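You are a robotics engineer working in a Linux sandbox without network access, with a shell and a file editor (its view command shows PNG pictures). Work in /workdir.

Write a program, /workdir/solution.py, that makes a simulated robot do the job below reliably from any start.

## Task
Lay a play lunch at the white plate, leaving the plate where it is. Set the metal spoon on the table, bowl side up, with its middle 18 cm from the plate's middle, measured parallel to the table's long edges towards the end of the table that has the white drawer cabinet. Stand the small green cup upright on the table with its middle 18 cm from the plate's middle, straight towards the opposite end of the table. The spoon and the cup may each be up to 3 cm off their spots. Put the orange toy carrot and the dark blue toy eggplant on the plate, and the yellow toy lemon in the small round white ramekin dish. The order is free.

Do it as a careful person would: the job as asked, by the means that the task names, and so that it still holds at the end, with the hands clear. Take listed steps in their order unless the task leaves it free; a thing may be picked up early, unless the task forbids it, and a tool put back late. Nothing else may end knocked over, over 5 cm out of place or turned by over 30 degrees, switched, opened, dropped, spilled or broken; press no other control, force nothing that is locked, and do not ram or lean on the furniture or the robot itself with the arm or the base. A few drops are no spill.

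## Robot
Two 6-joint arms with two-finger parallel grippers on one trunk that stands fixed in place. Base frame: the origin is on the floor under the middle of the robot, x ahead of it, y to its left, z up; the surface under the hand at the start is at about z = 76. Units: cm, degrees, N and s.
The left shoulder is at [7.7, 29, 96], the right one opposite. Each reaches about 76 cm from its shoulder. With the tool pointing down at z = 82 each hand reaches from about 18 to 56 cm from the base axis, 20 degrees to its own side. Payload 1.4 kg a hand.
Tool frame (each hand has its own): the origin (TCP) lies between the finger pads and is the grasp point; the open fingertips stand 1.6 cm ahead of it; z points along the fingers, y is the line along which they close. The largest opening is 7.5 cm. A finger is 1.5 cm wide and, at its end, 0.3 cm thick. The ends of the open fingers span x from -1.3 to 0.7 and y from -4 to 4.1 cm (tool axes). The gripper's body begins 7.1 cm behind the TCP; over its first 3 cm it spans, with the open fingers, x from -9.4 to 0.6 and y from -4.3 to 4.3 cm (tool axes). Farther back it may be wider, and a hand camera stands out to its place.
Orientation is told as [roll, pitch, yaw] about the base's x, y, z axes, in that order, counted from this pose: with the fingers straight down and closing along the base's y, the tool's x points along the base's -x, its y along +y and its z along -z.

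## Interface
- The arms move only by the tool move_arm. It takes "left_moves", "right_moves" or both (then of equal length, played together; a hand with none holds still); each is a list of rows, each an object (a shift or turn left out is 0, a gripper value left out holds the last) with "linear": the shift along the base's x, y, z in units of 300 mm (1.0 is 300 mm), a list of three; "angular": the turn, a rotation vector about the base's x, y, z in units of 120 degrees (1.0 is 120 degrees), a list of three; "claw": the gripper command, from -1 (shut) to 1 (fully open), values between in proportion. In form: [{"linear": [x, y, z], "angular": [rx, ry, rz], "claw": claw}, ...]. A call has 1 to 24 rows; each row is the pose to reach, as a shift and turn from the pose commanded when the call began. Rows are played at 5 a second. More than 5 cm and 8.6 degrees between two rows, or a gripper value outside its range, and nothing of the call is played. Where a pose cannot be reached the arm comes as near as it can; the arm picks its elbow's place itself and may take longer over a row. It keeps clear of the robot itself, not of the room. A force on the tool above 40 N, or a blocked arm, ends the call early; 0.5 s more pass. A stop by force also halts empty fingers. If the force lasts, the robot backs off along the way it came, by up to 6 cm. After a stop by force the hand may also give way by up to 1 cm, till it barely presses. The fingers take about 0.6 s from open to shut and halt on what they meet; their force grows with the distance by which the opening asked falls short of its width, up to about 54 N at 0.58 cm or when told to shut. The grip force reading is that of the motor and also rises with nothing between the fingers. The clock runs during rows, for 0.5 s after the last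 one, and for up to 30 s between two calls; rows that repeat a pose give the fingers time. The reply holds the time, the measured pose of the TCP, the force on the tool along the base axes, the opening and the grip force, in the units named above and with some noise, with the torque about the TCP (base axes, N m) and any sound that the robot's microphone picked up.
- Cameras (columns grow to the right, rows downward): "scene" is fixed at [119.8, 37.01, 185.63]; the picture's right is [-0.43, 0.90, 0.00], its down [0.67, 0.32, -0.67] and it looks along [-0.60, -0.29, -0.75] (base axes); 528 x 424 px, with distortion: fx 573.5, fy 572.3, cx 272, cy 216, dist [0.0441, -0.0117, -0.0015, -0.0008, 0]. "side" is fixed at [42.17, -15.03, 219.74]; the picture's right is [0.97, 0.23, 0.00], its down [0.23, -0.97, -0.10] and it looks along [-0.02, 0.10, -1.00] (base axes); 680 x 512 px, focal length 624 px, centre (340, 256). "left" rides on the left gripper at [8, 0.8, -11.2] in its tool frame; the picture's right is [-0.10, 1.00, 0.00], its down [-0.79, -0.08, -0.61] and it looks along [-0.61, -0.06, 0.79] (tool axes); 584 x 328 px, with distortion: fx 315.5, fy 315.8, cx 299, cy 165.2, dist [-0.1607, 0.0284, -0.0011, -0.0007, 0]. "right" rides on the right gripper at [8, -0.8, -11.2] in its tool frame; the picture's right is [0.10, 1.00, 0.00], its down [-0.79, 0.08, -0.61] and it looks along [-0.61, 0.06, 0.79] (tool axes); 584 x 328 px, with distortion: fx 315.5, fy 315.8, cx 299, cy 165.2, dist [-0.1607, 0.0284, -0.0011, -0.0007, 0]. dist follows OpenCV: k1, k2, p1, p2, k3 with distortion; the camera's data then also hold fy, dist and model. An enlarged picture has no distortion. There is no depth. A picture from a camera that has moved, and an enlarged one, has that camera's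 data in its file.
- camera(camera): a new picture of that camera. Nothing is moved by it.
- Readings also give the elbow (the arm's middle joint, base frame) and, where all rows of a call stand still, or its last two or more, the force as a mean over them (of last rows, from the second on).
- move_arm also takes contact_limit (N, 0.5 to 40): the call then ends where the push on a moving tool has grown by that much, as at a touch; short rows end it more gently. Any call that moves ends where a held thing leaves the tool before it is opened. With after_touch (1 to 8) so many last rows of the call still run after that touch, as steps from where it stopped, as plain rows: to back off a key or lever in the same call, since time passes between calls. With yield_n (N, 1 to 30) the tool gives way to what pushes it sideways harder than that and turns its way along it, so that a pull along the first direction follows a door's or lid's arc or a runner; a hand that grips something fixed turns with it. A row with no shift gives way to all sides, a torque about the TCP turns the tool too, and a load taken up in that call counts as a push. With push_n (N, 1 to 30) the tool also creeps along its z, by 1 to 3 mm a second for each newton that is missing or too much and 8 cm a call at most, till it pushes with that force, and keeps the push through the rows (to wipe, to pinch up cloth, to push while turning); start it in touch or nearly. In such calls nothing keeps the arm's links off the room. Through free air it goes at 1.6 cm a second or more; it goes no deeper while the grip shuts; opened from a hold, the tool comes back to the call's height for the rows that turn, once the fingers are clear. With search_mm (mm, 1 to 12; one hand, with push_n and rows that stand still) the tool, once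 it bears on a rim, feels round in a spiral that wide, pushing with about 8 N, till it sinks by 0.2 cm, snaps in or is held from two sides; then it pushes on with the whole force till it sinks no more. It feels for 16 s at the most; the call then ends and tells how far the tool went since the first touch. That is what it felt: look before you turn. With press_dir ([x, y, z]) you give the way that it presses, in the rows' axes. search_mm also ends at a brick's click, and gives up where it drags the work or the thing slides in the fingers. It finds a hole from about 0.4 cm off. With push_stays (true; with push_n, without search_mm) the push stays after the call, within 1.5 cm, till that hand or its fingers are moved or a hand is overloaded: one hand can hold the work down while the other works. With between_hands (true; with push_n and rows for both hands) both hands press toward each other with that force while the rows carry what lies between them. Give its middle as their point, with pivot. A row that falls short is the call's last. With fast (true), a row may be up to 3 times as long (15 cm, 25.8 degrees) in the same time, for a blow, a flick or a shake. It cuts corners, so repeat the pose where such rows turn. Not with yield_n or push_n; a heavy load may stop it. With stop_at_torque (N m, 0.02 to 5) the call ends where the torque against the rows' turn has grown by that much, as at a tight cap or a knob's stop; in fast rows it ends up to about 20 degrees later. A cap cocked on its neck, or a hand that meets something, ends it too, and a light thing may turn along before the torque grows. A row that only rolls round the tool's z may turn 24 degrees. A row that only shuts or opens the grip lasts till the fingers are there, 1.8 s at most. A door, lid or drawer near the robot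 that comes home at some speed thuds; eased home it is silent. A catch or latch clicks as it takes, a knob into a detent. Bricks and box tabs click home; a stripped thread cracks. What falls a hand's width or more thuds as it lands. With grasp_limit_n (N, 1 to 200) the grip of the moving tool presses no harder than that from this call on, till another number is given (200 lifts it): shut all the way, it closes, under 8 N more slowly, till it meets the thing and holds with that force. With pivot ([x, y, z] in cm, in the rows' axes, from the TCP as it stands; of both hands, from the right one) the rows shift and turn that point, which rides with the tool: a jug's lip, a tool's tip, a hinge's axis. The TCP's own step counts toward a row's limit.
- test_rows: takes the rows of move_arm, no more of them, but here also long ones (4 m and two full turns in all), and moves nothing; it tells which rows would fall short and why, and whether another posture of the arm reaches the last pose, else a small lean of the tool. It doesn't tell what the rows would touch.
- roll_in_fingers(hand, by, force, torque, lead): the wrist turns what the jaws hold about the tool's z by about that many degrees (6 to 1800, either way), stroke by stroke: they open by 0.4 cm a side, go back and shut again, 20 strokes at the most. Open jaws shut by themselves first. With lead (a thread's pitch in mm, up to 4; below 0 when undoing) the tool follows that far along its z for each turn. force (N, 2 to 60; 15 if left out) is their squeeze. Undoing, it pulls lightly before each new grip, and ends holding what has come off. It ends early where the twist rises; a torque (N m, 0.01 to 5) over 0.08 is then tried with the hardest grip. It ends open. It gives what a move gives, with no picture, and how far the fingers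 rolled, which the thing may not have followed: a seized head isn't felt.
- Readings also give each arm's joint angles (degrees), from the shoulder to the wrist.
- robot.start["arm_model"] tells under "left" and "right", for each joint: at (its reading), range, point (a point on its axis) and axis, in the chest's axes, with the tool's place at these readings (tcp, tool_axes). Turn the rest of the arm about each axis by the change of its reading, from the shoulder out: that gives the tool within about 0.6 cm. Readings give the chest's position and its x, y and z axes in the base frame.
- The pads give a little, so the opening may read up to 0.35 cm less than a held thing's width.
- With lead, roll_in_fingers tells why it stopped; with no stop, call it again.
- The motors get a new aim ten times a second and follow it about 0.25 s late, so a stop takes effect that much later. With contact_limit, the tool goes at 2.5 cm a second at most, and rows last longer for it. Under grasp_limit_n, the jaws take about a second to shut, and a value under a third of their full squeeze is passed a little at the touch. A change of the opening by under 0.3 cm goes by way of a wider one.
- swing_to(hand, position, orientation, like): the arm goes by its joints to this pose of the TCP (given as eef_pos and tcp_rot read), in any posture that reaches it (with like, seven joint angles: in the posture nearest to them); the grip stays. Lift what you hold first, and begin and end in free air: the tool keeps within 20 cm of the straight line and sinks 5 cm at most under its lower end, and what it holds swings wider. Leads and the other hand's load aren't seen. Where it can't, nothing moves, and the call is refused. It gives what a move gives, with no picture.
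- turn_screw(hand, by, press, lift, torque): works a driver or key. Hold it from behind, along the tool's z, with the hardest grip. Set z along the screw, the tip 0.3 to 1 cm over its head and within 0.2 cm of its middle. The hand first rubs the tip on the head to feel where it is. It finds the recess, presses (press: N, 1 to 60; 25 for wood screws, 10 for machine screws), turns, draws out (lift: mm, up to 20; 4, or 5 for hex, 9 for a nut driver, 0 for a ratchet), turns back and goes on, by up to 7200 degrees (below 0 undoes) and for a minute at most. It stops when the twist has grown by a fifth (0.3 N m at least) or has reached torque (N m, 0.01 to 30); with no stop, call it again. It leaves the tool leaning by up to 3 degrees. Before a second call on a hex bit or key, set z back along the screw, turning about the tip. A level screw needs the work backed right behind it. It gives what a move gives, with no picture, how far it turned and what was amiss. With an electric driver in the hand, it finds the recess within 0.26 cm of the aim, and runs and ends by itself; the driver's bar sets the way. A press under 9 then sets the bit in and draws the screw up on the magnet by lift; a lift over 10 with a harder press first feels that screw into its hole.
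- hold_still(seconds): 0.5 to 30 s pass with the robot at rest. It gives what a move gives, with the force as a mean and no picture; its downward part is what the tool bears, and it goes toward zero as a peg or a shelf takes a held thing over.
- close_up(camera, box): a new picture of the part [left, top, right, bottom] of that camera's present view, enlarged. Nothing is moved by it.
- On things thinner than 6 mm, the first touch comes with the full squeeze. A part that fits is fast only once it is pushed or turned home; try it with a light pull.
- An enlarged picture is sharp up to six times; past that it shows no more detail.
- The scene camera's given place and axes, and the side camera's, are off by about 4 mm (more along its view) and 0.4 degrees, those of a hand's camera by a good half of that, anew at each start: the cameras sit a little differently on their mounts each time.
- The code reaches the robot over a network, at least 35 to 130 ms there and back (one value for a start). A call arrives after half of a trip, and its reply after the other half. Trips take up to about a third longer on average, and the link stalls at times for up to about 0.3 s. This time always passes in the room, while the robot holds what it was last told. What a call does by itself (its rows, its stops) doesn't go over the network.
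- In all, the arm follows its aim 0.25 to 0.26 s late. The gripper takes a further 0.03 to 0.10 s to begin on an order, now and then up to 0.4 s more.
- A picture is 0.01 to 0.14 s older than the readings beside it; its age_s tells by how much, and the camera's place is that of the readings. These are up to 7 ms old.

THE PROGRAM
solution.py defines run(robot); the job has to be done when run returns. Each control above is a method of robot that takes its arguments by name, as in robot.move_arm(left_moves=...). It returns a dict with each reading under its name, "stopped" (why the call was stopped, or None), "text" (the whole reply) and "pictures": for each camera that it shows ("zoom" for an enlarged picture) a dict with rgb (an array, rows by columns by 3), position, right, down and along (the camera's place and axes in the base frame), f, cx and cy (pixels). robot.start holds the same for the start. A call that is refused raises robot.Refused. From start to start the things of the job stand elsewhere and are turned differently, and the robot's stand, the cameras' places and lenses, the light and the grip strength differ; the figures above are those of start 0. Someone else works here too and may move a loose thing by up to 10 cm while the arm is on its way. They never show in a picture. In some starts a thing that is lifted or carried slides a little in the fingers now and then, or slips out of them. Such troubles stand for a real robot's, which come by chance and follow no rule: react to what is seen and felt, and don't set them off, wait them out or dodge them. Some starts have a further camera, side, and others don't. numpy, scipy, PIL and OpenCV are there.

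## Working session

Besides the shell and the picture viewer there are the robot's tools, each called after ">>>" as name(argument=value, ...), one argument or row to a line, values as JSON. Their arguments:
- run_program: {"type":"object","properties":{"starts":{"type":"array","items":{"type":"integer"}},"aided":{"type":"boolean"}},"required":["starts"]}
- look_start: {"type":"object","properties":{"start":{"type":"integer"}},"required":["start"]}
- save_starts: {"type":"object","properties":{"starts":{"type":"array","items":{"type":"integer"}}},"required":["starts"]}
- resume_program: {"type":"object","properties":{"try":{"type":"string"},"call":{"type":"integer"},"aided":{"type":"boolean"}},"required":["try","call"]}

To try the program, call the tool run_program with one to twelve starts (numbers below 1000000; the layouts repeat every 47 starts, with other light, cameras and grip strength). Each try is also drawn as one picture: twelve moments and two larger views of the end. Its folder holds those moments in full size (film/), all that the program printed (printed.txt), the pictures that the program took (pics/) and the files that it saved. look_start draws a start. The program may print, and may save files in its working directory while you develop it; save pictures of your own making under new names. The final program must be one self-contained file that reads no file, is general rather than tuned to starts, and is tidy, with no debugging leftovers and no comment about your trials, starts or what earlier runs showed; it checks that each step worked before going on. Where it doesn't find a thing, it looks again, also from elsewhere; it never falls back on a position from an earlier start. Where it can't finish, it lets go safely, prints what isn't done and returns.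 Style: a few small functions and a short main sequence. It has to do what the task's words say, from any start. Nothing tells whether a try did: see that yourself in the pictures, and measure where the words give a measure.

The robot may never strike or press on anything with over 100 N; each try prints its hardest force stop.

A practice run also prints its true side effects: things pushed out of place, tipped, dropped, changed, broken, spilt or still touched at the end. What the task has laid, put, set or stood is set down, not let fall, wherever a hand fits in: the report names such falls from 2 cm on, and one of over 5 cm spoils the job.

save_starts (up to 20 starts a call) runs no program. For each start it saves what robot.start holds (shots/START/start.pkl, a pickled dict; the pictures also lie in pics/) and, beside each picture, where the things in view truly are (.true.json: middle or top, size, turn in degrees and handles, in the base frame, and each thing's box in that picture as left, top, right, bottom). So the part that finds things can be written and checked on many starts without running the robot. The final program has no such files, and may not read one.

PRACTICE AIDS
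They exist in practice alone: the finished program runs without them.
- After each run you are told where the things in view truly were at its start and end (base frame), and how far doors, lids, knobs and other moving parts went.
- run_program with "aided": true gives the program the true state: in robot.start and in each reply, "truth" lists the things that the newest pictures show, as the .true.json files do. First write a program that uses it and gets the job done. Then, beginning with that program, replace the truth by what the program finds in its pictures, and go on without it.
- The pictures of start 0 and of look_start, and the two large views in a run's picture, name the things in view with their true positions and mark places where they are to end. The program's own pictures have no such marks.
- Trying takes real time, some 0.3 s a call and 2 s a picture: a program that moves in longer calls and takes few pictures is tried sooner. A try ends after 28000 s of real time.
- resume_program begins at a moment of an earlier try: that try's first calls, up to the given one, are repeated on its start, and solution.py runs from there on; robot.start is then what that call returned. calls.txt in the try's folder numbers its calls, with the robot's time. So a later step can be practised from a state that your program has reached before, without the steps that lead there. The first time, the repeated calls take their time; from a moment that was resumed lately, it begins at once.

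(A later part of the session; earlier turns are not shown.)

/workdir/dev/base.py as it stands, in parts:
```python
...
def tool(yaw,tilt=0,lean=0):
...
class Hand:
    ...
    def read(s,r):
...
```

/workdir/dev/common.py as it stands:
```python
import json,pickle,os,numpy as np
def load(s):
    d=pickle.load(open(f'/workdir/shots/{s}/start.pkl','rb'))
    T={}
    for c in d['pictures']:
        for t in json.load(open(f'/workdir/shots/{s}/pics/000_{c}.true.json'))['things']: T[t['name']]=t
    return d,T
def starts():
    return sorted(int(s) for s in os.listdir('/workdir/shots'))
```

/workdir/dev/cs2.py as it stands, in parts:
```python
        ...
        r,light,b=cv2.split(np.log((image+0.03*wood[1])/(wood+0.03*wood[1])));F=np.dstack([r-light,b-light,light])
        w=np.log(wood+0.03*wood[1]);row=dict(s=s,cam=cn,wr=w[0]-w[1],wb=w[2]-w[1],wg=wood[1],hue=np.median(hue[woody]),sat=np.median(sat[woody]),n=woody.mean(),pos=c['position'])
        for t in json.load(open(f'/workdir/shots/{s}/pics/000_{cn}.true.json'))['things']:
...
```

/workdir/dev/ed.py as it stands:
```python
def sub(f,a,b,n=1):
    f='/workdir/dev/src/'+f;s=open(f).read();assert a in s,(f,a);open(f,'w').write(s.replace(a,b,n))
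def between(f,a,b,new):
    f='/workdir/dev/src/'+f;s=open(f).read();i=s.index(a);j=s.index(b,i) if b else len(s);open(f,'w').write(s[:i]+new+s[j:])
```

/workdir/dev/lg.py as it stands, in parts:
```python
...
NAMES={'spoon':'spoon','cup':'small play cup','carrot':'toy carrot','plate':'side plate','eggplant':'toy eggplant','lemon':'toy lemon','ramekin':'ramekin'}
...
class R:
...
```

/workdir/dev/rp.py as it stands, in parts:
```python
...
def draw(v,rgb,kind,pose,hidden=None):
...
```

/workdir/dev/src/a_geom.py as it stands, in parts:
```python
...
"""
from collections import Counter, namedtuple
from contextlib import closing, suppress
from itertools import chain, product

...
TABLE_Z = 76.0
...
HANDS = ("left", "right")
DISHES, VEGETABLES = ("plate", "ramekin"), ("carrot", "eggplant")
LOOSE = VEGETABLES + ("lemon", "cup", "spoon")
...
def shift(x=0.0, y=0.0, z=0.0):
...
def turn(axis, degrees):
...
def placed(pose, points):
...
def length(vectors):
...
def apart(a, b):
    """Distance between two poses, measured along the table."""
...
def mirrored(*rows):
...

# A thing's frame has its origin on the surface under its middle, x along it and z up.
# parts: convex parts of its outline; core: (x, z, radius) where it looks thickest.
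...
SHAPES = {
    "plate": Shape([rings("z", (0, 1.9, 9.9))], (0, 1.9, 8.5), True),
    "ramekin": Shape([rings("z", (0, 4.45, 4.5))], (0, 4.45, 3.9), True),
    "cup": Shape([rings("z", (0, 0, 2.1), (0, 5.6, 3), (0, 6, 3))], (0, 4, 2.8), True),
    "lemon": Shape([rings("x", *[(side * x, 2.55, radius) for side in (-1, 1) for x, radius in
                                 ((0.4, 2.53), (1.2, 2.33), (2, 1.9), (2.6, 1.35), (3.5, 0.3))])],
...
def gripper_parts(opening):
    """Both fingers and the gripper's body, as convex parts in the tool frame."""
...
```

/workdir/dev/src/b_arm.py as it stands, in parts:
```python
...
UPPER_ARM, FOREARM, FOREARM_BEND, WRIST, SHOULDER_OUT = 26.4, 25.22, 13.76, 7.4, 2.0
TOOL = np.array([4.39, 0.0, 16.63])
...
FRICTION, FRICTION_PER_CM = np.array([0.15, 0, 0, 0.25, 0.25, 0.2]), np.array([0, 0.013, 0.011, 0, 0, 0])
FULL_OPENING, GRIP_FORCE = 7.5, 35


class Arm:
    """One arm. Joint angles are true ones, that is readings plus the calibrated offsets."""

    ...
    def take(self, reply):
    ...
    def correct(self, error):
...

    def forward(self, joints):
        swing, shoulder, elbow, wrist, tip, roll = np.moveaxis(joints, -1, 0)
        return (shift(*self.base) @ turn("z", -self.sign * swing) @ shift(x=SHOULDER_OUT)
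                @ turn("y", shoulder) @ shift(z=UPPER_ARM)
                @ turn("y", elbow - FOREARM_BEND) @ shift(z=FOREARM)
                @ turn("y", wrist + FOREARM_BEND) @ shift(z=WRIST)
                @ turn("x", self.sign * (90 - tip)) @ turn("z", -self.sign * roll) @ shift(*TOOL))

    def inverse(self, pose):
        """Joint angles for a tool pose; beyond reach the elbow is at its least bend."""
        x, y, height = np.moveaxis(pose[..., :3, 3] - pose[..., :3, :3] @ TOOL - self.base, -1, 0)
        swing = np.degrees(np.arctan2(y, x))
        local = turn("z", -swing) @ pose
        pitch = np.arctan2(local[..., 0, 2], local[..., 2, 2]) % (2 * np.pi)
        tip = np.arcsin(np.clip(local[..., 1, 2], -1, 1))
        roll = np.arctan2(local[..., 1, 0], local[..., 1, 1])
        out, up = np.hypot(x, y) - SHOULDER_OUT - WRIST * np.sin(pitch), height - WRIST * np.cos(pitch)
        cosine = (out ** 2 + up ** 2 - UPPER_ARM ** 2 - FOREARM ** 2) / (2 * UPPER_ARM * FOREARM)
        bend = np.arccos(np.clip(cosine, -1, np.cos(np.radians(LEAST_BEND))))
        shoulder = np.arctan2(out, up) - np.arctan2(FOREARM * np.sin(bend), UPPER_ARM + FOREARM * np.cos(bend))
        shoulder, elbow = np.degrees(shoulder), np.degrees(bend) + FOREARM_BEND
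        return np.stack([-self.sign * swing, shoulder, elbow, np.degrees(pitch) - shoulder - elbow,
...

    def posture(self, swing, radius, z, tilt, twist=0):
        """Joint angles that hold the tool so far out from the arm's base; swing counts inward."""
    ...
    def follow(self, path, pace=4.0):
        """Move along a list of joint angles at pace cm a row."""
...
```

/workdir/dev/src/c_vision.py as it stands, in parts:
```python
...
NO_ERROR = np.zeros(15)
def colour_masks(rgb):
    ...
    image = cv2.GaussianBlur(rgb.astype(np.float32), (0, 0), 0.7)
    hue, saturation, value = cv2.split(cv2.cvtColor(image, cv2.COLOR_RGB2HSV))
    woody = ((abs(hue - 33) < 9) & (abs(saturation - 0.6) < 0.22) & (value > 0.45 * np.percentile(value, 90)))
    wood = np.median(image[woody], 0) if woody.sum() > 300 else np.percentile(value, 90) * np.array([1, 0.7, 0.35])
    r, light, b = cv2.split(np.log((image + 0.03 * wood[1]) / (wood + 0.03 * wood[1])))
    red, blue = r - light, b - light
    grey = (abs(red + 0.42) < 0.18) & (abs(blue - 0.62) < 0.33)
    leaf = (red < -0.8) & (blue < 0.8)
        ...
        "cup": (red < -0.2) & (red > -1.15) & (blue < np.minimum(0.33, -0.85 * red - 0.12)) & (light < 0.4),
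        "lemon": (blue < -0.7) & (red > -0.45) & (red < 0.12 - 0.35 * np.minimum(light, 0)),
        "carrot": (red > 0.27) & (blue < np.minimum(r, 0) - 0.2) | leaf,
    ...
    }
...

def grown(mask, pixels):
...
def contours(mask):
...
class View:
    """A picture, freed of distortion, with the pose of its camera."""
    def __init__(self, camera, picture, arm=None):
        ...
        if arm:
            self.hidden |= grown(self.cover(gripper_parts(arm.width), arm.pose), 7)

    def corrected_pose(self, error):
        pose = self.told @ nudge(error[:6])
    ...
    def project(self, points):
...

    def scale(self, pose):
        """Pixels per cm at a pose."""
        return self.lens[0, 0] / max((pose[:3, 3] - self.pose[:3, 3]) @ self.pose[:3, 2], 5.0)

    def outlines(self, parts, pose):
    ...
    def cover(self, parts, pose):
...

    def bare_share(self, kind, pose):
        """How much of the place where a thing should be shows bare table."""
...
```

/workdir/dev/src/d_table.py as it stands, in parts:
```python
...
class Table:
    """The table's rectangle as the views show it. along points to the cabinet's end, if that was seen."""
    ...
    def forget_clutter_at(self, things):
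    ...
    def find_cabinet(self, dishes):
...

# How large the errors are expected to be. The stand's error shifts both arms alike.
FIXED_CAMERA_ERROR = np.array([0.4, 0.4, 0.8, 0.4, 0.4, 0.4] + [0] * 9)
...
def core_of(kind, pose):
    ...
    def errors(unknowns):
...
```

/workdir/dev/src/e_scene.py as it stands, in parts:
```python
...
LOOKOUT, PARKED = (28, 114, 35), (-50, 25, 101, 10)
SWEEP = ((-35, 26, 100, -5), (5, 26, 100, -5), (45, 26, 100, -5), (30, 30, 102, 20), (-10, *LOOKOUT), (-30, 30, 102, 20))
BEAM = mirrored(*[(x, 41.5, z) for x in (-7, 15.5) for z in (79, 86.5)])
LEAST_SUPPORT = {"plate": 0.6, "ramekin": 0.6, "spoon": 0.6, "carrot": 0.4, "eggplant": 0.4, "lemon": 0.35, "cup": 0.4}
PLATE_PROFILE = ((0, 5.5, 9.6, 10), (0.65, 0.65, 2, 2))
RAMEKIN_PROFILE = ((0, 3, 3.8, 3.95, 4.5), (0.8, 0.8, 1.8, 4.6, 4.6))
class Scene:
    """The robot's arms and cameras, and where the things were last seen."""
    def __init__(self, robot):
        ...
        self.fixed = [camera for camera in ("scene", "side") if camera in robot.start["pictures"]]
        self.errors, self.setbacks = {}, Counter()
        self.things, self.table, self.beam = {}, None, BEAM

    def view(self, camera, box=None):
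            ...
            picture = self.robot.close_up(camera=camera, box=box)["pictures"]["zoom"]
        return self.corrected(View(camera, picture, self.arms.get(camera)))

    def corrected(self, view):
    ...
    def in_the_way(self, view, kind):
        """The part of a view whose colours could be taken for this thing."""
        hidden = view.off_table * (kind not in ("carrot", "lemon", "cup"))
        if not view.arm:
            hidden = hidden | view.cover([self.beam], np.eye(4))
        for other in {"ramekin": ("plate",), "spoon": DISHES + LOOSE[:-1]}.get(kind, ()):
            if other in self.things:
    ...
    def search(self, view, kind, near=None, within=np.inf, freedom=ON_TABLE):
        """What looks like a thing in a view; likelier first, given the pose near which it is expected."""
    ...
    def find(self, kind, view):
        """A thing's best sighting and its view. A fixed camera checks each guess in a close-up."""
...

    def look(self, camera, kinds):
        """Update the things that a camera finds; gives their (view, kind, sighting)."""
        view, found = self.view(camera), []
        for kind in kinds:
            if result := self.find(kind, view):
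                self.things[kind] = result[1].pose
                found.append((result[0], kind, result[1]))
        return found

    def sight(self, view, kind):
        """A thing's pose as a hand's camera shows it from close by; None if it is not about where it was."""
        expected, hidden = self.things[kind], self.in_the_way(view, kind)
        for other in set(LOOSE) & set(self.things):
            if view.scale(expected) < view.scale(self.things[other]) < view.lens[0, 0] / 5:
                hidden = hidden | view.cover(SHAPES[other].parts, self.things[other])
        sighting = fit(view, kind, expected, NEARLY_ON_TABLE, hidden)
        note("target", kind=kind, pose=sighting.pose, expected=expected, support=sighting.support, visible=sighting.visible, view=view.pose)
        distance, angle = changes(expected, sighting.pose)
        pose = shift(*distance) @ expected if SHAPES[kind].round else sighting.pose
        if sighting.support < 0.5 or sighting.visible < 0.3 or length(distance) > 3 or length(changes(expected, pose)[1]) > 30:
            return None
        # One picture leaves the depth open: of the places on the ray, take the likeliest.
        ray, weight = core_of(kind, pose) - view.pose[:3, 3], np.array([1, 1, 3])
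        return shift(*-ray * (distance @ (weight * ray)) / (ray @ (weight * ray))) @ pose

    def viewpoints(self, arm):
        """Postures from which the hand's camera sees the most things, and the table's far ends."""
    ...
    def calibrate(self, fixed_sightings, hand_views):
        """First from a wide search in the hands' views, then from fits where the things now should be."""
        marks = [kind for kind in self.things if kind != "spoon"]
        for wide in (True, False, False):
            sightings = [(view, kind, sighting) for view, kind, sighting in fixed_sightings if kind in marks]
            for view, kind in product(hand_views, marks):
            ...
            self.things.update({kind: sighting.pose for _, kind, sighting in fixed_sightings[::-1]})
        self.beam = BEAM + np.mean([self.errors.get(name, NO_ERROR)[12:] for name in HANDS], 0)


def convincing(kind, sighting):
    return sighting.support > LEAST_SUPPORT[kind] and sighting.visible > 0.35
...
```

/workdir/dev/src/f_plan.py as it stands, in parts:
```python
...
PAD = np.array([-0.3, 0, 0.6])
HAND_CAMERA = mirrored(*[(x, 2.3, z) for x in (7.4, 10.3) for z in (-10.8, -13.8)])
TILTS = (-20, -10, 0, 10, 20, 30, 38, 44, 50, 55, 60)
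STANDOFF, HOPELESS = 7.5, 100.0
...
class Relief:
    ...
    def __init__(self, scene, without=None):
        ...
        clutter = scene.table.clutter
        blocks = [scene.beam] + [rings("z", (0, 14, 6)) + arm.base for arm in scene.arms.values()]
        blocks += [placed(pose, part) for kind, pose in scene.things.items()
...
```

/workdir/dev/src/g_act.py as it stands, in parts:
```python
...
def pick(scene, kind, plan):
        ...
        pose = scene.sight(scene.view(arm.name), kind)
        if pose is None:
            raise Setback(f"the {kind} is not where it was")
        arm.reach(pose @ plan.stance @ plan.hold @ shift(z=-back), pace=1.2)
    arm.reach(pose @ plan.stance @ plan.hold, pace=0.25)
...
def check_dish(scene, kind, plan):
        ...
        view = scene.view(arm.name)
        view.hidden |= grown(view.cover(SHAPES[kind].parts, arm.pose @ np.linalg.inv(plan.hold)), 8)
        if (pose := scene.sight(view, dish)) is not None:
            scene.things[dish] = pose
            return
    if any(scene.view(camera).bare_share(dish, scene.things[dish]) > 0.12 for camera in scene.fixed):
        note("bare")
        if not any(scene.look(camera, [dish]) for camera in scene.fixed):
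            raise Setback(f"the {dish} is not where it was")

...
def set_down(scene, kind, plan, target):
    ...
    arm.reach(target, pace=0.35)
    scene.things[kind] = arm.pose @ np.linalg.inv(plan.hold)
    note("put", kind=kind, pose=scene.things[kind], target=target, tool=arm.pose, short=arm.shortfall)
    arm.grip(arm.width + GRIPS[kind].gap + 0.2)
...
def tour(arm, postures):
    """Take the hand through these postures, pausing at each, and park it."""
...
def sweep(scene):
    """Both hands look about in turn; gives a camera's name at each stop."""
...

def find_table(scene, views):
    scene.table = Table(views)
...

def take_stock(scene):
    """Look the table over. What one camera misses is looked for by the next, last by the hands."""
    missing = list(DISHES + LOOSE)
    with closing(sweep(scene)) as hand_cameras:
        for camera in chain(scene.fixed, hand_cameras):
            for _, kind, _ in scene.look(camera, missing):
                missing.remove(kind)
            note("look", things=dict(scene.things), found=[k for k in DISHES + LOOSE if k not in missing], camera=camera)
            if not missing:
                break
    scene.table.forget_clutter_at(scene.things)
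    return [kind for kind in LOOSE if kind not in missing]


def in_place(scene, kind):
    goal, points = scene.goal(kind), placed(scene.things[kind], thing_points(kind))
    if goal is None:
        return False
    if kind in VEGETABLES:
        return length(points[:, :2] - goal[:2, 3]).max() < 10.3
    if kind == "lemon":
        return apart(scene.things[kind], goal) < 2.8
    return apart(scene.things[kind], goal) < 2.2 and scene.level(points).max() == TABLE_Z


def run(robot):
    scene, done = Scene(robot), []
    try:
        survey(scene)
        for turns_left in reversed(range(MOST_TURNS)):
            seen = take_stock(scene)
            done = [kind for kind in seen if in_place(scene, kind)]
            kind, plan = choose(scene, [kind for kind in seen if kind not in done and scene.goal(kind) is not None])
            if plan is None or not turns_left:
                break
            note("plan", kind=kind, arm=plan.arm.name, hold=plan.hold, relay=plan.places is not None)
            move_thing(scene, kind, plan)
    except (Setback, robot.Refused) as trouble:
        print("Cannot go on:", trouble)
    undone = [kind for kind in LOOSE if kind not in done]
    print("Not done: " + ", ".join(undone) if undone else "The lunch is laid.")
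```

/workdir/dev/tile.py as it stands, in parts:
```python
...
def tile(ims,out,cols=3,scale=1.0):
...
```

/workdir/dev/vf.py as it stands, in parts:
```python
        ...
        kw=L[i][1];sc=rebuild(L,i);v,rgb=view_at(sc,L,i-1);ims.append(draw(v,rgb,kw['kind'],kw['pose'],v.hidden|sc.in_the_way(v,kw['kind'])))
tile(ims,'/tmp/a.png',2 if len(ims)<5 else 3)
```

```bash
cd /workdir/dev; cat > ds.py <<'E'
from rp import *
np.set_printoptions(precision=2,suppress=True,linewidth=200)
def note(*a,**k): NOTE.clear();NOTE.update(k)
NOTE={}
import rp;rp.note=note
def loadds(f='/tmp/ds.pkl'): return pickle.load(open(f,'rb'))
_c={}
def scene_of(d):
    if d['run'] not in _c:
        st,kw=pickle.load(open(f"/tmp/st_{d['run']}.pkl",'rb'));r=R();r.start=st;sc=Scene(r)
        for h,(b,o,c) in kw['arms'].items(): a=sc.arms[h];a.base,a.offset,a.camera=b,o,c
        sc.errors=kw['errors'];sc.table=Table.__new__(Table);vars(sc.table).update(kw['table']);_c.clear();_c[d['run']]=sc
    sc=_c[d['run']];sc.things=dict(d['things'])
    for a in sc.arms.values(): a.take(d['rd'])
    return sc
def view_of(d):
    sc=scene_of(d);p=dict(d['pic'],rgb=cv2.imdecode(d['pic']['rgb'],1))
    class Rob:
        def camera(s,camera): return {'pictures':{camera:p}}
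    sc.robot=Rob();v=sc.view(d['kw']['camera'])
    return sc,v,cv2.undistort(p['rgb'],v.lens,np.array(p.get('dist',np.zeros(5)),float))
E
python3 - <<'E'
import pickle
D=pickle.load(open('/tmp/ds.pkl','rb'));pickle.dump([d for d in D if d['nxt'] and d['nxt']['tag']=='target'],open('/tmp/ds_t.pkl','wb'))
E
cat > tl.py <<'E'
from ds import *
D=[d for d in loadds('/tmp/ds_t.pkl') if d['nxt']['kind']==sys.argv[1]];out=[]
for d in D:
    sc,v,rgb=view_of(d);k=d['nxt']['kind'];sc.things[k]=d['nxt']['expected'];p=sc.sight(v,k)
    im=draw(v,rgb,k,NOTE['pose'],None);c=v.project(core_of(k,NOTE['pose'])[None])[0].astype(int);im=np.pad(im,((150,150),(150,150),(0,0)))[c[1]+50:c[1]+250,c[0]+50:c[0]+250].copy()
    cv2.putText(im,f"{d['run'][9:]}:{d['i']} {NOTE['support']:.2f}",(2,12),0,0.45,(255,255,255),1);out.append((NOTE['support'],im))
print(len(out),np.percentile([o[0] for o in out],(0,5,25,50)))
out.sort(key=lambda o:o[0]);tile([o[1] for o in out[:24]],'/tmp/a.png',8)
E
python3 tl.py lemon
```

```text
74 [0.89 0.94 1.   1.  ]
```

View /tmp/a.png

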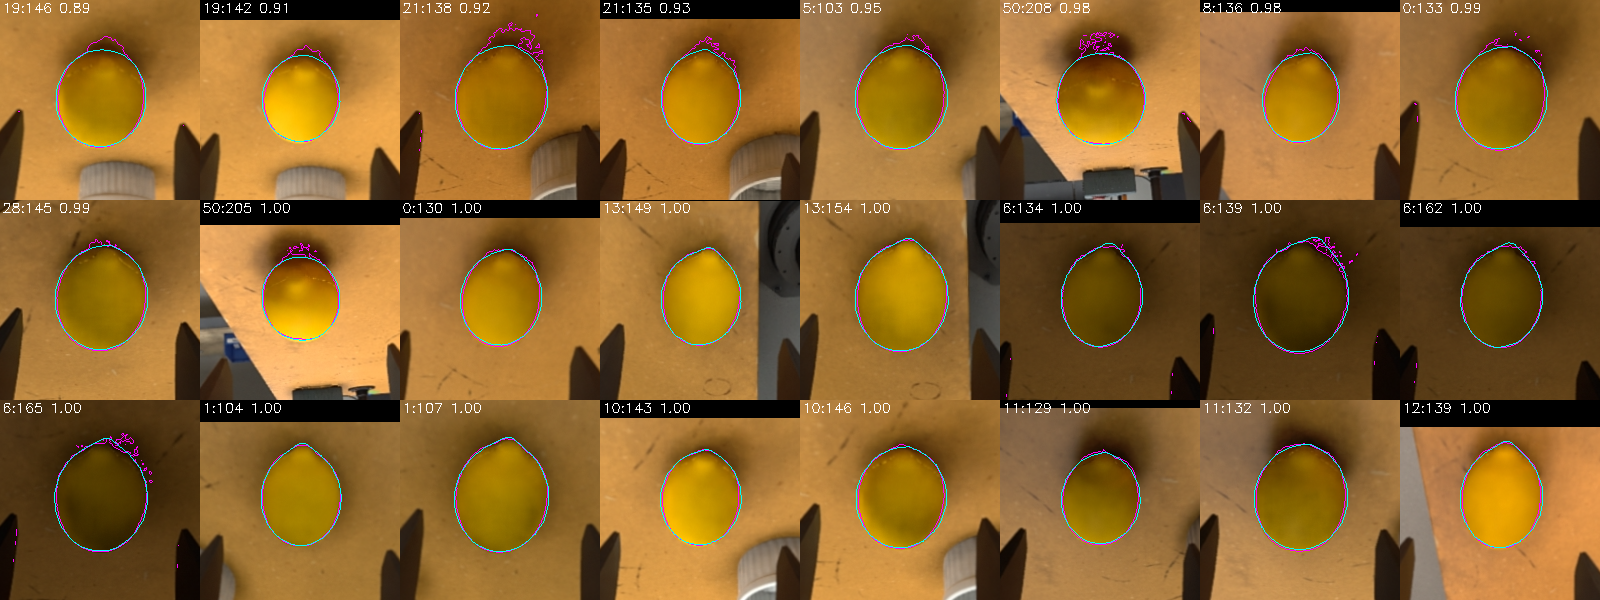

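```bash
cd /workdir/dev; cat > tl2.py <<'E'
from ds import *
def feats(rgb):
    image=cv2.GaussianBlur(rgb.astype(np.float32),(0,0),0.7)
    hue,saturation,value=cv2.split(cv2.cvtColor(image,cv2.COLOR_RGB2HSV))
    woody=((abs(hue-33)<9)&(abs(saturation-0.6)<0.22)&(value>0.45*np.percentile(value,90)))
    wood=np.median(image[woody],0)
    r,light,b=cv2.split(np.log((image+0.03*wood[1])/(wood+0.03*wood[1])));w=np.log(wood+0.03*wood[1])
    return np.dstack([r-light,b-light,light]),w[2]-w[1]
D=[d for d in loadds('/tmp/ds_t.pkl') if d['nxt']['kind']=='lemon'];I=[];O=[]
for d in D:
    sc,v,rgb=view_of(d);F,wb=feats(rgb);cov=v.cover(SHAPES['lemon'].parts,d['nxt']['pose'])
    F=np.dstack([F,F[...,1]+wb])
    I.append(F[grown(1-cov,3)==0]);O.append(F[(grown(cov,25)>0)&(grown(cov,4)==0)&(v.hidden==0)])
I=np.vstack(I);O=np.vstack(O)
for lo in np.arange(-2.5,0.5,0.3):
    i=I[(I[:,2]>lo)&(I[:,2]<lo+.3)];o=O[(O[:,2]>lo)&(O[:,2]<lo+.3)]
    if len(i)>20 and len(o)>20: print('%.1f'%lo,len(i),len(o),'in blue',np.percentile(i[:,1],(50,90,98)),'out',np.percentile(o[:,1],(1,10,50)),'| abs in',np.percentile(i[:,3],(50,90,98)),'out',np.percentile(o[:,3],(1,10,50)),'| red',np.percentile(i[:,0],(10,50,90)),np.percentile(o[:,0],(10,50,90)))
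E
python3 tl2.py
```

```text
-1.9 178 1267 in blue [-1.05 -0.93 -0.87] out [-0.83 -0.72 -0.52] | abs in [-1.76 -1.65 -1.6 ] out [-1.51 -1.42 -1.19] | red [0.58 0.62 0.66] [0.31 0.43 0.5 ]
-1.6 580 2390 in blue [-1.34 -1.14 -0.86] out [-0.85 -0.73 -0.54] | abs in [-2.03 -1.87 -1.76] out [-1.57 -1.43 -1.22] | red [0.44 0.52 0.59] [0.27 0.32 0.39]
-1.3 1226 5616 in blue [-1.55 -0.8  -0.63] out [-0.9  -0.73 -0.54] | abs in [-2.25 -1.71 -1.55] out [-1.7  -1.49 -1.23] | red [0.26 0.36 0.44] [0.15 0.21 0.27]
-1.0 5226 23808 in blue [-1.78 -1.16 -0.87] out [-0.77 -0.63 -0.49] | abs in [-2.48 -1.89 -1.66] out [-1.63 -1.39 -1.19] | red [0.14 0.22 0.29] [0.07 0.11 0.15]
-0.7 23766 94713 in blue [-2.15 -1.49 -1.18] out [-0.61 -0.48 -0.33] | abs in [-2.86 -2.21 -1.9 ] out [-1.5  -1.26 -1.05] | red [-0.01  0.09  0.16] [0.03 0.05 0.09]
-0.4 164187 226453 in blue [-2.52 -2.17 -1.55] out [-0.38 -0.24 -0.05] | abs in [-3.25 -2.93 -2.28] out [-1.29 -1.02 -0.78] | red [-0.05 -0.01  0.04] [-0.01  0.02  0.04]
-0.1 240035 242968 in blue [-2.74 -2.52 -2.1 ] out [-0.1  -0.05 -0.  ] | abs in [-3.47 -3.29 -2.82] out [-0.98 -0.83 -0.71] | red [-0.07 -0.05 -0.01] [-0.02  0.    0.01]
```

```bash
cd /workdir/dev; python3 - <<'E'
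from ed import *
sub('c_vision.py','''    woody = ((abs(hue - 33) < 9) & (abs(saturation - 0.6) < 0.22) & (value > 0.45 * np.percentile(value, 90)))
    wood = np.median(image[woody], 0) if woody.sum() > 300 else np.percentile(value, 90) * np.array([1, 0.7, 0.35])
    r, light, b = cv2.split(np.log((image + 0.03 * wood[1]) / (wood + 0.03 * wood[1])))
    red, blue = r - light, b - light
''','''    woody = (abs(hue - 33) < 9) & (abs(saturation - 0.63) < 0.24) & (value > 0.45 * np.percentile(value, 90))
    wood = np.median(image[woody], 0) if woody.sum() > 300 else np.percentile(value, 90) * np.array([1, 0.7, 0.35])
    image, wood = image + 0.03 * wood[1], wood + 0.03 * wood[1]
    r, light, b = cv2.split(np.log(image / wood))
    # The wood's sheen varies with the view, so blueness is scaled to put plain grey at 0.68.
    plain = np.log(wood[1] / wood[2])
    red, blue = r - light, np.interp(b - light, (-5, 0, plain, plain + 5), (-5, 0, 0.68, 5.68))
''')
sub('c_vision.py','"lemon": (blue < -0.7) &','"lemon": (blue < -0.7 + 0.4 * np.clip(light, -0.8, 0)) &')
sub('b_arm.py','''    def forward(self, joints):
        swing, shoulder, elbow, wrist, tip, roll = np.moveaxis(joints, -1, 0)
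        return (shift(*self.base) @ turn("z", -self.sign * swing) @ shift(x=SHOULDER_OUT)
                @ turn("y", shoulder) @ shift(z=UPPER_ARM)
                @ turn("y", elbow - FOREARM_BEND) @ shift(z=FOREARM)
                @ turn("y", wrist + FOREARM_BEND) @ shift(z=WRIST)
                @ turn("x", self.sign * (90 - tip)) @ turn("z", -self.sign * roll) @ shift(*TOOL))
''','''    def frames(self, joints):
        """The poses of the base, the upper arm's end, the forearm's end, the wrist and the tool."""
        swing, shoulder, elbow, wrist, tip, roll = np.moveaxis(joints, -1, 0)
        steps = (shift(*self.base) @ turn("z", -self.sign * swing),
                 shift(x=SHOULDER_OUT) @ turn("y", shoulder) @ shift(z=UPPER_ARM),
                 turn("y", elbow - FOREARM_BEND) @ shift(z=FOREARM),
                 turn("y", wrist + FOREARM_BEND) @ shift(z=WRIST),
                 turn("x", self.sign * (90 - tip)) @ turn("z", -self.sign * roll) @ shift(*TOOL))
        return list(accumulate(steps, np.matmul))

    def forward(self, joints):
        return self.frames(joints)[-1]
''')
sub('a_geom.py','from itertools import chain, product','from itertools import accumulate, chain, product')
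E
cat > rb.py <<'E'
# overlay of the robot's body model on start pictures
from rp import *
from common import load
def box(x,y,z): return np.array(list(product(x,(-y,y),z)),float)
LINKS=eval(open('links.txt').read())
ims=[]
for a in sys.argv[1:]:
    s,cam=a.split(':');d,T=load(int(s));r=R();r.start=d;sc=Scene(r);p=d['pictures'][cam];v=View(cam,p)
    im=cv2.undistort(p['rgb'],v.lens,np.array(p.get('dist',np.zeros(5)),float));im=(255*(im/255.)**0.6).astype(np.uint8)
    def o(parts,pose,c):
        for q in v.outlines(parts,pose): cv2.polylines(im,[np.round(q).astype(np.int32)],True,c,1)
    o([BEAM],np.eye(4),(0,255,0))
    for arm in sc.arms.values():
        for f,parts,c in zip(arm.frames(arm.joints),LINKS,((255,0,0),(0,255,255),(255,0,255),(255,255,0),(0,0,255))): o(parts,f,c)
    ims.append(im)
tile(ims,'/tmp/a.png',3)
E
cat > links.txt <<'E'
[[box((-4,5.5),4.5,(-10,4))],[box((-3.5,3.5),4,(-30,4))],[box((-3.5,3.5),3.5,(-27,3))],[box((-3.5,3.5),3.5,(-9,4))],gripper_parts(7.5)+[HAND_CAMERA,box((-8,-1),3.5,(-15,-7))]]
E
python3 rb.py 58:scene 246:scene 94:scene 47:scene 0:scene 58:side
```

```text
(no output)
```

View /tmp/a.png

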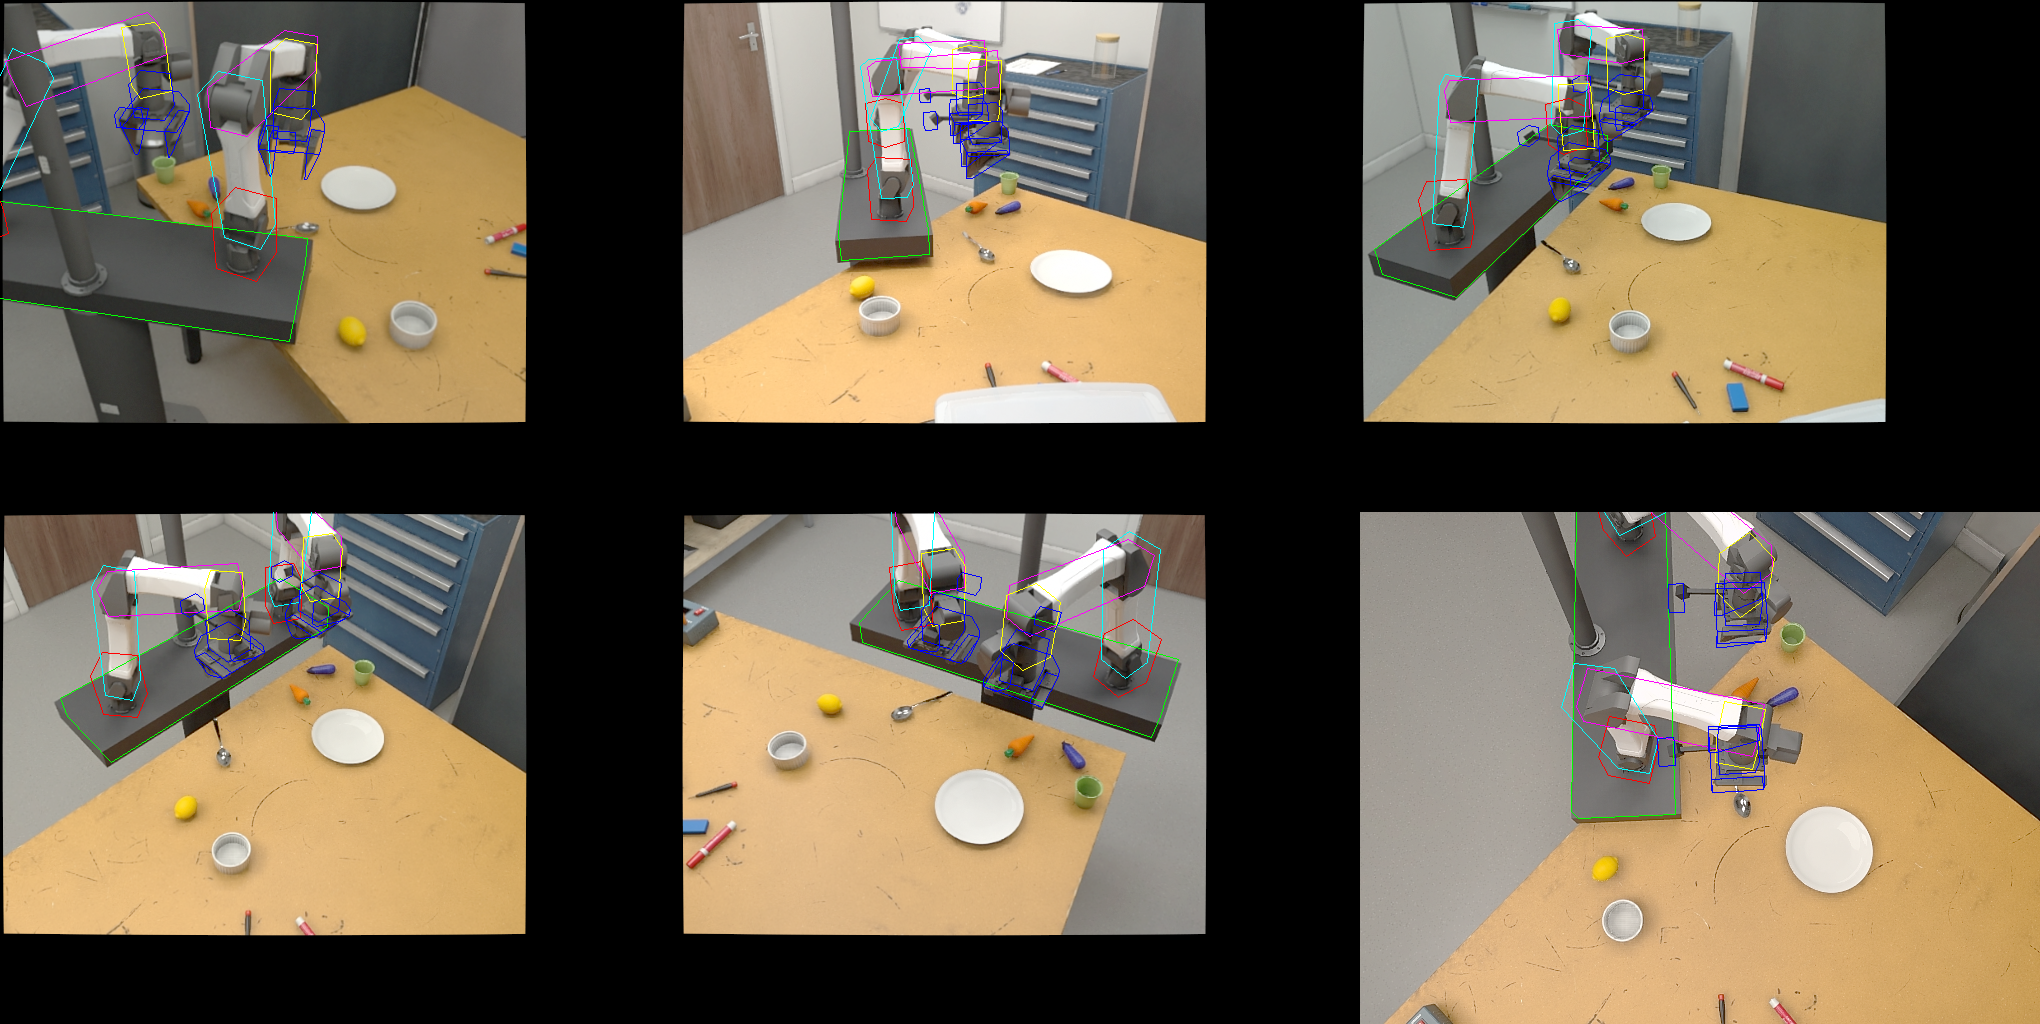

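```bash
cd /workdir/dev; python3 - <<'E'
from ed import *
sub('a_geom.py','''# A thing's frame has''','''def box(xs, half_width, zs):
    return mirrored(*product(xs, [half_width], zs))


# A thing's frame has''')
sub('a_geom.py','from collections import Counter, namedtuple','from collections import Counter, defaultdict, namedtuple')
sub('b_arm.py','''FULL_OPENING, GRIP_FORCE = 7.5, 35
''','''FULL_OPENING, GRIP_FORCE = 7.5, 35
HAND_CAMERA = box((7.4, 10.3), 2.3, (-10.8, -13.8))
LINKS = ([box((-4, 5.5), 4.5, (-10, 4))], [box((-3.5, 3.5), 3.8, (-28, 4))], [box((-7, 3), 3.8, (-27, 3))],
         [box((-3.5, 3.5), 4, (-9, 4))], [box((-14, 0), 3.5, (-19, -10)), box((0, 8), 1, (-13, -10)), HAND_CAMERA])
''')
sub('f_plan.py','''HAND_CAMERA = mirrored(*[(x, 2.3, z) for x in (7.4, 10.3) for z in (-10.8, -13.8)])
''','')
sub('b_arm.py','''    def inverse(self, pose):''','''    def parts(self):
        """The arm's present shape, as convex parts in the base frame."""
        frames = self.frames(self.joints)
        links = [placed(frame, part) for frame, parts in zip(frames, LINKS) for part in parts]
        return links + [placed(frames[-1], part) for part in gripper_parts(self.width)]

    def inverse(self, pose):''')
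sub('c_vision.py','''    def scale(self, pose):
        """Pixels per cm at a pose."""
        return self.lens[0, 0] / max((pose[:3, 3] - self.pose[:3, 3]) @ self.pose[:3, 2], 5.0)
''','''    def depth(self, points):
        return (points - self.pose[:3, 3]) @ self.pose[:3, 2]

    def scale(self, pose):
        """Pixels per cm at a pose."""
        return self.lens[0, 0] / max(self.depth(pose[:3, 3]), 5.0)
''')
sub('c_vision.py','''        if arm:
            self.hidden |= grown(self.cover(gripper_parts(arm.width), arm.pose), 7)
''','''        if arm:
            self.hide(gripper_parts(arm.width), arm.pose, 7)
''')
sub('c_vision.py','''    def bare_share(''','''    def hide(self, parts, pose, pixels):
        ahead = [part for part in parts if self.depth(placed(pose, part)).min() > 1]
        self.hidden |= grown(self.cover(ahead, pose), pixels)

    def bare_share(''')
sub('e_scene.py','''BEAM = mirrored(*[(x, 41.5, z) for x in (-7, 15.5) for z in (79, 86.5)])
''','''BEAM = np.array([box((-7.5, 16), 5.3, (78.5, 86.5)) + (0, y, 0) for y in np.linspace(-37, 37, 8)])
''')
sub('e_scene.py','''PLATE_PROFILE =''','''# Each sighting is a vote for a thing's place, weighted by how clear it is; so is what was known before.
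CERTAIN, KNOWN, REFUTED = 0.8, 0.45, -0.4
PLATE_PROFILE =''')
sub('e_scene.py','''        self.errors, self.setbacks = {}, Counter()
''','''        self.errors, self.setbacks, self.votes = {}, Counter(), defaultdict(list)
''')
sub('e_scene.py','''        return self.corrected(View(camera, picture, self.arms.get(camera)))
''','''        view = self.corrected(View(camera, picture, self.arms.get(camera)))
        others = [part for arm in self.arms.values() if arm is not view.arm for part in arm.parts()]
        view.hide([*self.beam, *others], np.eye(4), 0.6 * view.scale(shift(z=TABLE_Z)) * (not view.arm))
        return view
''')
sub('e_scene.py','''        if not view.arm:
            hidden = hidden | view.cover([self.beam], np.eye(4))
''','')
between('e_scene.py','''    def look(self, camera, kinds):''','''    def sight(''','''    def look(self, camera, kinds):
        """Update the things that a camera finds; gives their (view, kind, sighting)."""
        view, found = self.view(camera), []
        for kind in kinds:
            if result := self.find(kind, view):
                close, sighting = result
                self.votes[kind].append((sighting.pose, sighting.support * sighting.visible))
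                self.things[kind], _ = max(self.votes[kind], key=lambda vote: self.certainty(kind, vote[0]) + vote[1])
                found.append((close, kind, sighting))
        return found

    def certainty(self, kind, pose):
        return sum(weight for other, weight in self.votes[kind] if apart(pose, other) < 2.5)

    def certain(self, kind):
        return kind in self.things and self.certainty(kind, self.things[kind]) > CERTAIN

    def expect(self, kind, pose, weight):
        self.things[kind], self.votes[kind] = pose, [(pose, weight)]

    def close_votes(self):
        for kind, pose in self.things.items():
            self.expect(kind, pose, KNOWN * self.certain(kind))

''')
between('e_scene.py','''        marks = [kind for kind in self.things if kind != "spoon"]''','''        for wide in''','''        marks = [kind for kind in self.things if kind != "spoon"]
        fixed_sightings = [(view, kind, s) for view, kind, s in fixed_sightings if apart(s.pose, self.things[kind]) < 4]
''')
sub('e_scene.py','''        self.beam = BEAM + np.mean([self.errors.get(name, NO_ERROR)[12:] for name in HANDS], 0)
''','''        self.beam = BEAM + np.mean([self.errors.get(name, NO_ERROR)[12:] for name in HANDS], 0)
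        for name, arm in self.arms.items():
            arm.correct(self.errors.pop(name, NO_ERROR))
''')
sub('f_plan.py','blocks = [scene.beam] + [','blocks = list(scene.beam) + [')
sub('g_act.py','''        if pose is None:
            raise''','''        if pose is None:
            scene.expect(kind, scene.things[kind], REFUTED)
            raise''')
sub('g_act.py','''        view.hidden |= grown(view.cover(SHAPES[kind].parts, arm.pose @ np.linalg.inv(plan.hold)), 8)
''','''        view.hide(SHAPES[kind].parts, arm.pose @ np.linalg.inv(plan.hold), 8)
''')
sub('g_act.py','''            scene.things[dish] = pose
''','''            scene.expect(dish, pose, KNOWN)
''')
sub('g_act.py','''        note("bare")
''','''        note("bare")
        scene.expect(dish, scene.things[dish], REFUTED)
''')
sub('g_act.py','''    scene.things[kind] = arm.pose @ np.linalg.inv(plan.hold)
''','''    scene.expect(kind, arm.pose @ np.linalg.inv(plan.hold), KNOWN)
''')
between('g_act.py','''def find_table(''','''def in_place(''','''def take_stock(scene):
    """Look the table over, with the fixed cameras and then the hands, until no place is in doubt; gives what was seen."""
    seen, doubtful = set(), DISHES + LOOSE
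    with closing(sweep(scene)) as hand_cameras:
        for camera in chain(scene.fixed, hand_cameras):
            seen |= {kind for _, kind, _ in scene.look(camera, doubtful)}
            doubtful = [kind for kind in doubtful if not scene.certain(kind)]
            note("look", things=dict(scene.things), found=[k for k in DISHES + LOOSE if k not in doubtful], camera=camera, votes={k: list(v) for k, v in scene.votes.items()})
            if not doubtful:
                break
    scene.close_votes()
    scene.table.forget_clutter_at(scene.things)
    return seen


def find_table(scene, views):
    scene.table = Table(views)
    if not set(DISHES) <= set(scene.things):
        take_stock(scene)
    scene.table.find_cabinet([scene.things[dish] for dish in DISHES if dish in scene.things])


def survey(scene):
    """Find the things and the table, and calibrate cameras and arms on them."""
    for arm in scene.arms.values():
        arm.opening = 0.4
        arm.follow([arm.posture(*PARKED)])
    fixed_views, hand_views = [scene.view(camera) for camera in scene.fixed], []
    scene.table = Table(fixed_views)
    sightings = [sighting for camera in scene.fixed for sighting in scene.look(camera, DISHES + LOOSE)]
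    for arm in scene.arms.values():
        hand_views += map(scene.view, tour(arm, scene.viewpoints(arm)))
    scene.calibrate(sightings, hand_views)
    scene.close_votes()
    views = [scene.corrected(view) for view in fixed_views] + hand_views
    find_table(scene, views)
    if scene.table.along is None:
        find_table(scene, views + [scene.view(camera) for camera in sweep(scene)])
    note('things1', things=dict(scene.things), arms={n:(a.base,a.offset,a.camera) for n,a in scene.arms.items()}, errors=dict(scene.errors), table=dict(vars(scene.table), white=None), beam=scene.beam)


''')
sub('g_act.py','''            seen = take_stock(scene)
''','''            seen = sorted(take_stock(scene) & set(LOOSE), key=LOOSE.index)
''')
E
./build.sh
cat > tv2.py <<'E'
# full-view search on all saved starts, with the robot masked
from rp import *
from common import load,starts
cam=sys.argv[1];bad=[];sup=defaultdict(list);fal=defaultdict(list)
for s in starts():
    d,T=load(s);r=R();r.start=d;r.camera=lambda camera:d;sc=Scene(r);v=sc.view(cam)
    sc.table=Table([sc.view(c) for c in sc.fixed])
    for k in DISHES+LOOSE:
        S=sc.search(v,k);c=np.array(T[NAMES[k]]['centre'])
        good=[x for x in S if length(x.pose[:2,3]-c[:2])<3.5];wrong=[x for x in S if length(x.pose[:2,3]-c[:2])>=3.5]
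        tp=shift(c[0],c[1],76)@turn('z',T[NAMES[k]]['yaw']);cov=v.cover(SHAPES[k].parts,tp);vis=(cov&(1-v.hidden)).sum()/max(cov.sum(),1)
        if good: sc.things[k]=good[0].pose;sup[k].append(good[0].support)
        if wrong: fal[k].append(max(x.support*x.visible for x in wrong))
        if (not good or good[0].support<0.6 or S[0] is not good[0]) and vis>0.5: bad.append(f"{s}:{k} vis{vis:.1f} {good[0].support if good else 0:.2f} vs {wrong[0].support if wrong else 0:.2f}")
for k in sup: print(k,len(sup[k]),np.percentile(sup[k],(0,5,25,50)).round(2),'false',len(fal[k]),np.sort(fal[k])[-4:].round(2))
print('; '.join(bad))
E
(python3 tv2.py scene > /tmp/o1 2>&1 &  python3 tv2.py side > /tmp/o2 2>&1; wait); cat /tmp/o1 /tmp/o2
```

```text
1219 ../solution.py
plate 114 [1. 1. 1. 1.] false 27 [0.18 0.19 0.21 0.27]
ramekin 114 [0.86 0.92 1.   1.  ] false 15 [0.21 0.26 0.33 0.4 ]
carrot 110 [0.53 0.73 0.82 0.86] false 19 [0.38 0.75 0.93 0.93]
eggplant 112 [0.57 0.69 0.83 0.9 ] false 2 [0.51 0.89]
lemon 114 [0.69 0.78 0.98 1.  ] false 2 [0.39 0.45]
cup 113 [0.62 0.69 0.8  0.86] false 2 [0.13 0.94]
spoon 114 [0.46 0.5  0.68 0.86] false 78 [0.65 0.69 0.84 0.89]
5:spoon vis1.0 0.57 vs 0.43; 7:spoon vis1.0 0.52 vs 0.49; 13:spoon vis1.0 1.00 vs 1.00; 15:spoon vis1.0 0.49 vs 0.55; 23:carrot vis1.0 0.53 vs 0.00; 26:spoon vis1.0 0.90 vs 1.00; 27:spoon vis1.0 0.83 vs 0.89; 31:spoon vis1.0 0.53 vs 0.00; 52:spoon vis1.0 0.58 vs 0.51; 59:spoon vis1.0 0.55 vs 0.43; 62:spoon vis1.0 0.49 vs 0.28; 67:carrot vis1.0 0.00 vs 0.93; 68:spoon vis1.0 0.69 vs 0.83; 71:spoon vis1.0 0.49 vs 0.46; 72:spoon vis1.0 0.79 vs 0.88; 73:carrot vis1.0 0.57 vs 0.00; 74:spoon vis1.0 0.92 vs 0.96; 75:carrot vis1.0 0.00 vs 0.93; 75:eggplant vis1.0 0.00 vs 0.89; 75:cup vis1.0 0.00 vs 0.94; 78:spoon vis1.0 0.49 vs 0.46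; 80:spoon vis1.0 0.50 vs 0.48; 95:carrot vis0.9 0.00 vs 0.00; 99:spoon vis1.0 0.68 vs 0.68; 109:spoon vis1.0 0.46 vs 0.49; 113:eggplant vis1.0 0.57 vs 0.00; 115:spoon vis1.0 0.48 vs 0.46; 117:spoon vis1.0 0.59 vs 0.52; 118:spoon vis1.0 0.60 vs 0.48; 199:spoon vis1.0 0.56 vs 0.49; 340:carrot vis1.0 0.00 vs 0.75; 387:spoon vis1.0 0.59 vs 0.46
plate 114 [0.98 1.   1.   1.  ] false 112 [0.18 0.18 0.21 0.22]
ramekin 113 [1. 1. 1. 1.] false 75 [0.42 0.43 0.45 0.52]
lemon 113 [0.37 0.96 1.   1.  ] false 0 []
cup 108 [0.87 0.89 0.95 1.  ] false 6 [0.18 0.19 0.22 0.29]
spoon 111 [0.61 0.84 0.96 1.  ] false 78 [0.64 0.65 0.65 0.71]
carrot 103 [0.68 0.84 0.87 0.9 ] false 0 []
eggplant 106 [0.   0.89 0.93 0.97] false 1 [0.26]
33:eggplant vis0.5 0.31 vs 0.00; 64:spoon vis0.5 1.00 vs 1.00; 96:lemon vis0.6 0.37 vs 0.00; 97:spoon vis0.9 0.73 vs 1.00; 98:spoon vis1.0 0.99 vs 1.00; 114:spoon vis1.0 1.00 vs 1.00
```

```bash
cd /workdir/dev; cat > tv3.py <<'E'
from rp import *
from common import load,starts
ims=[]
for a in sys.argv[1:]:
    s,cam,k=a.split(':');d,T=load(int(s));r=R();r.start=d;r.camera=lambda camera:d;sc=Scene(r);v=sc.view(cam)
    sc.table=Table([sc.view(c) for c in sc.fixed]);p=d['pictures'][cam];rgb=cv2.undistort(p['rgb'],v.lens,np.array(p.get('dist',np.zeros(5)),float))
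    for kk in DISHES+LOOSE:
        S=sc.search(v,kk)
        if kk==k: break
        if S: sc.things[kk]=S[0].pose
    print(a,T[NAMES[k]]['centre'],p['position'],[(x.pose[:2,3].round(1).tolist(),round(x.support,2),round(x.visible,2)) for x in S[:3]])
    im=draw(v,rgb,k,None,v.hidden|sc.in_the_way(v,k))
    for x in S[:3]: cv2.drawContours(im,[c[:,None] for c in contours(v.cover(SHAPES[k].parts,x.pose))],-1,(0,255,255),1)
    cv2.putText(im,a,(2,14),0,0.5,(255,255,255),1);ims.append(im)
tile(ims,'/tmp/a.png',3)
E
python3 tv3.py 26:scene:spoon 72:scene:spoon 74:scene:spoon 75:scene:cup 95:scene:carrot 97:side:spoon
```

```text
26:scene:spoon [32.8, -5.7, 76.9] [127.73  30.85 187.11] [([75.5, -57.4], 1.0, 0.46), ([33.6, -80.7], 0.93, 0.16), ([33.3, -6.2], 0.9, 1.0)]
72:scene:spoon [37.2, -16.8, 76.9] [122.71  53.12 172.88] [([46.5, -96.9], 0.88, 0.96), ([37.7, -15.8], 0.79, 1.0)]
74:scene:spoon [30.4, -8.2, 76.9] [118.35  18.46 194.24] [([76.1, -61.8], 0.96, 0.48), ([30.7, -8.5], 0.92, 1.0), ([86.2, -48.0], 0.65, 0.88)]
75:scene:cup [45.8, 27.9, 79.0] [ 123.35 -104.44  174.34] [([44.4, 31.5], 0.94, 1.0)]
95:scene:carrot [27.3, 9.6, 78.0] [115.63  50.61 222.88] []
97:side:spoon [38.0, 17.3, 76.9] [ 75.   -20.07 209.2 ] [([16.2, 27.1], 1.0, 0.17), ([38.2, 16.5], 0.73, 0.88), ([23.8, 82.0], 0.0, 0.0)]
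```

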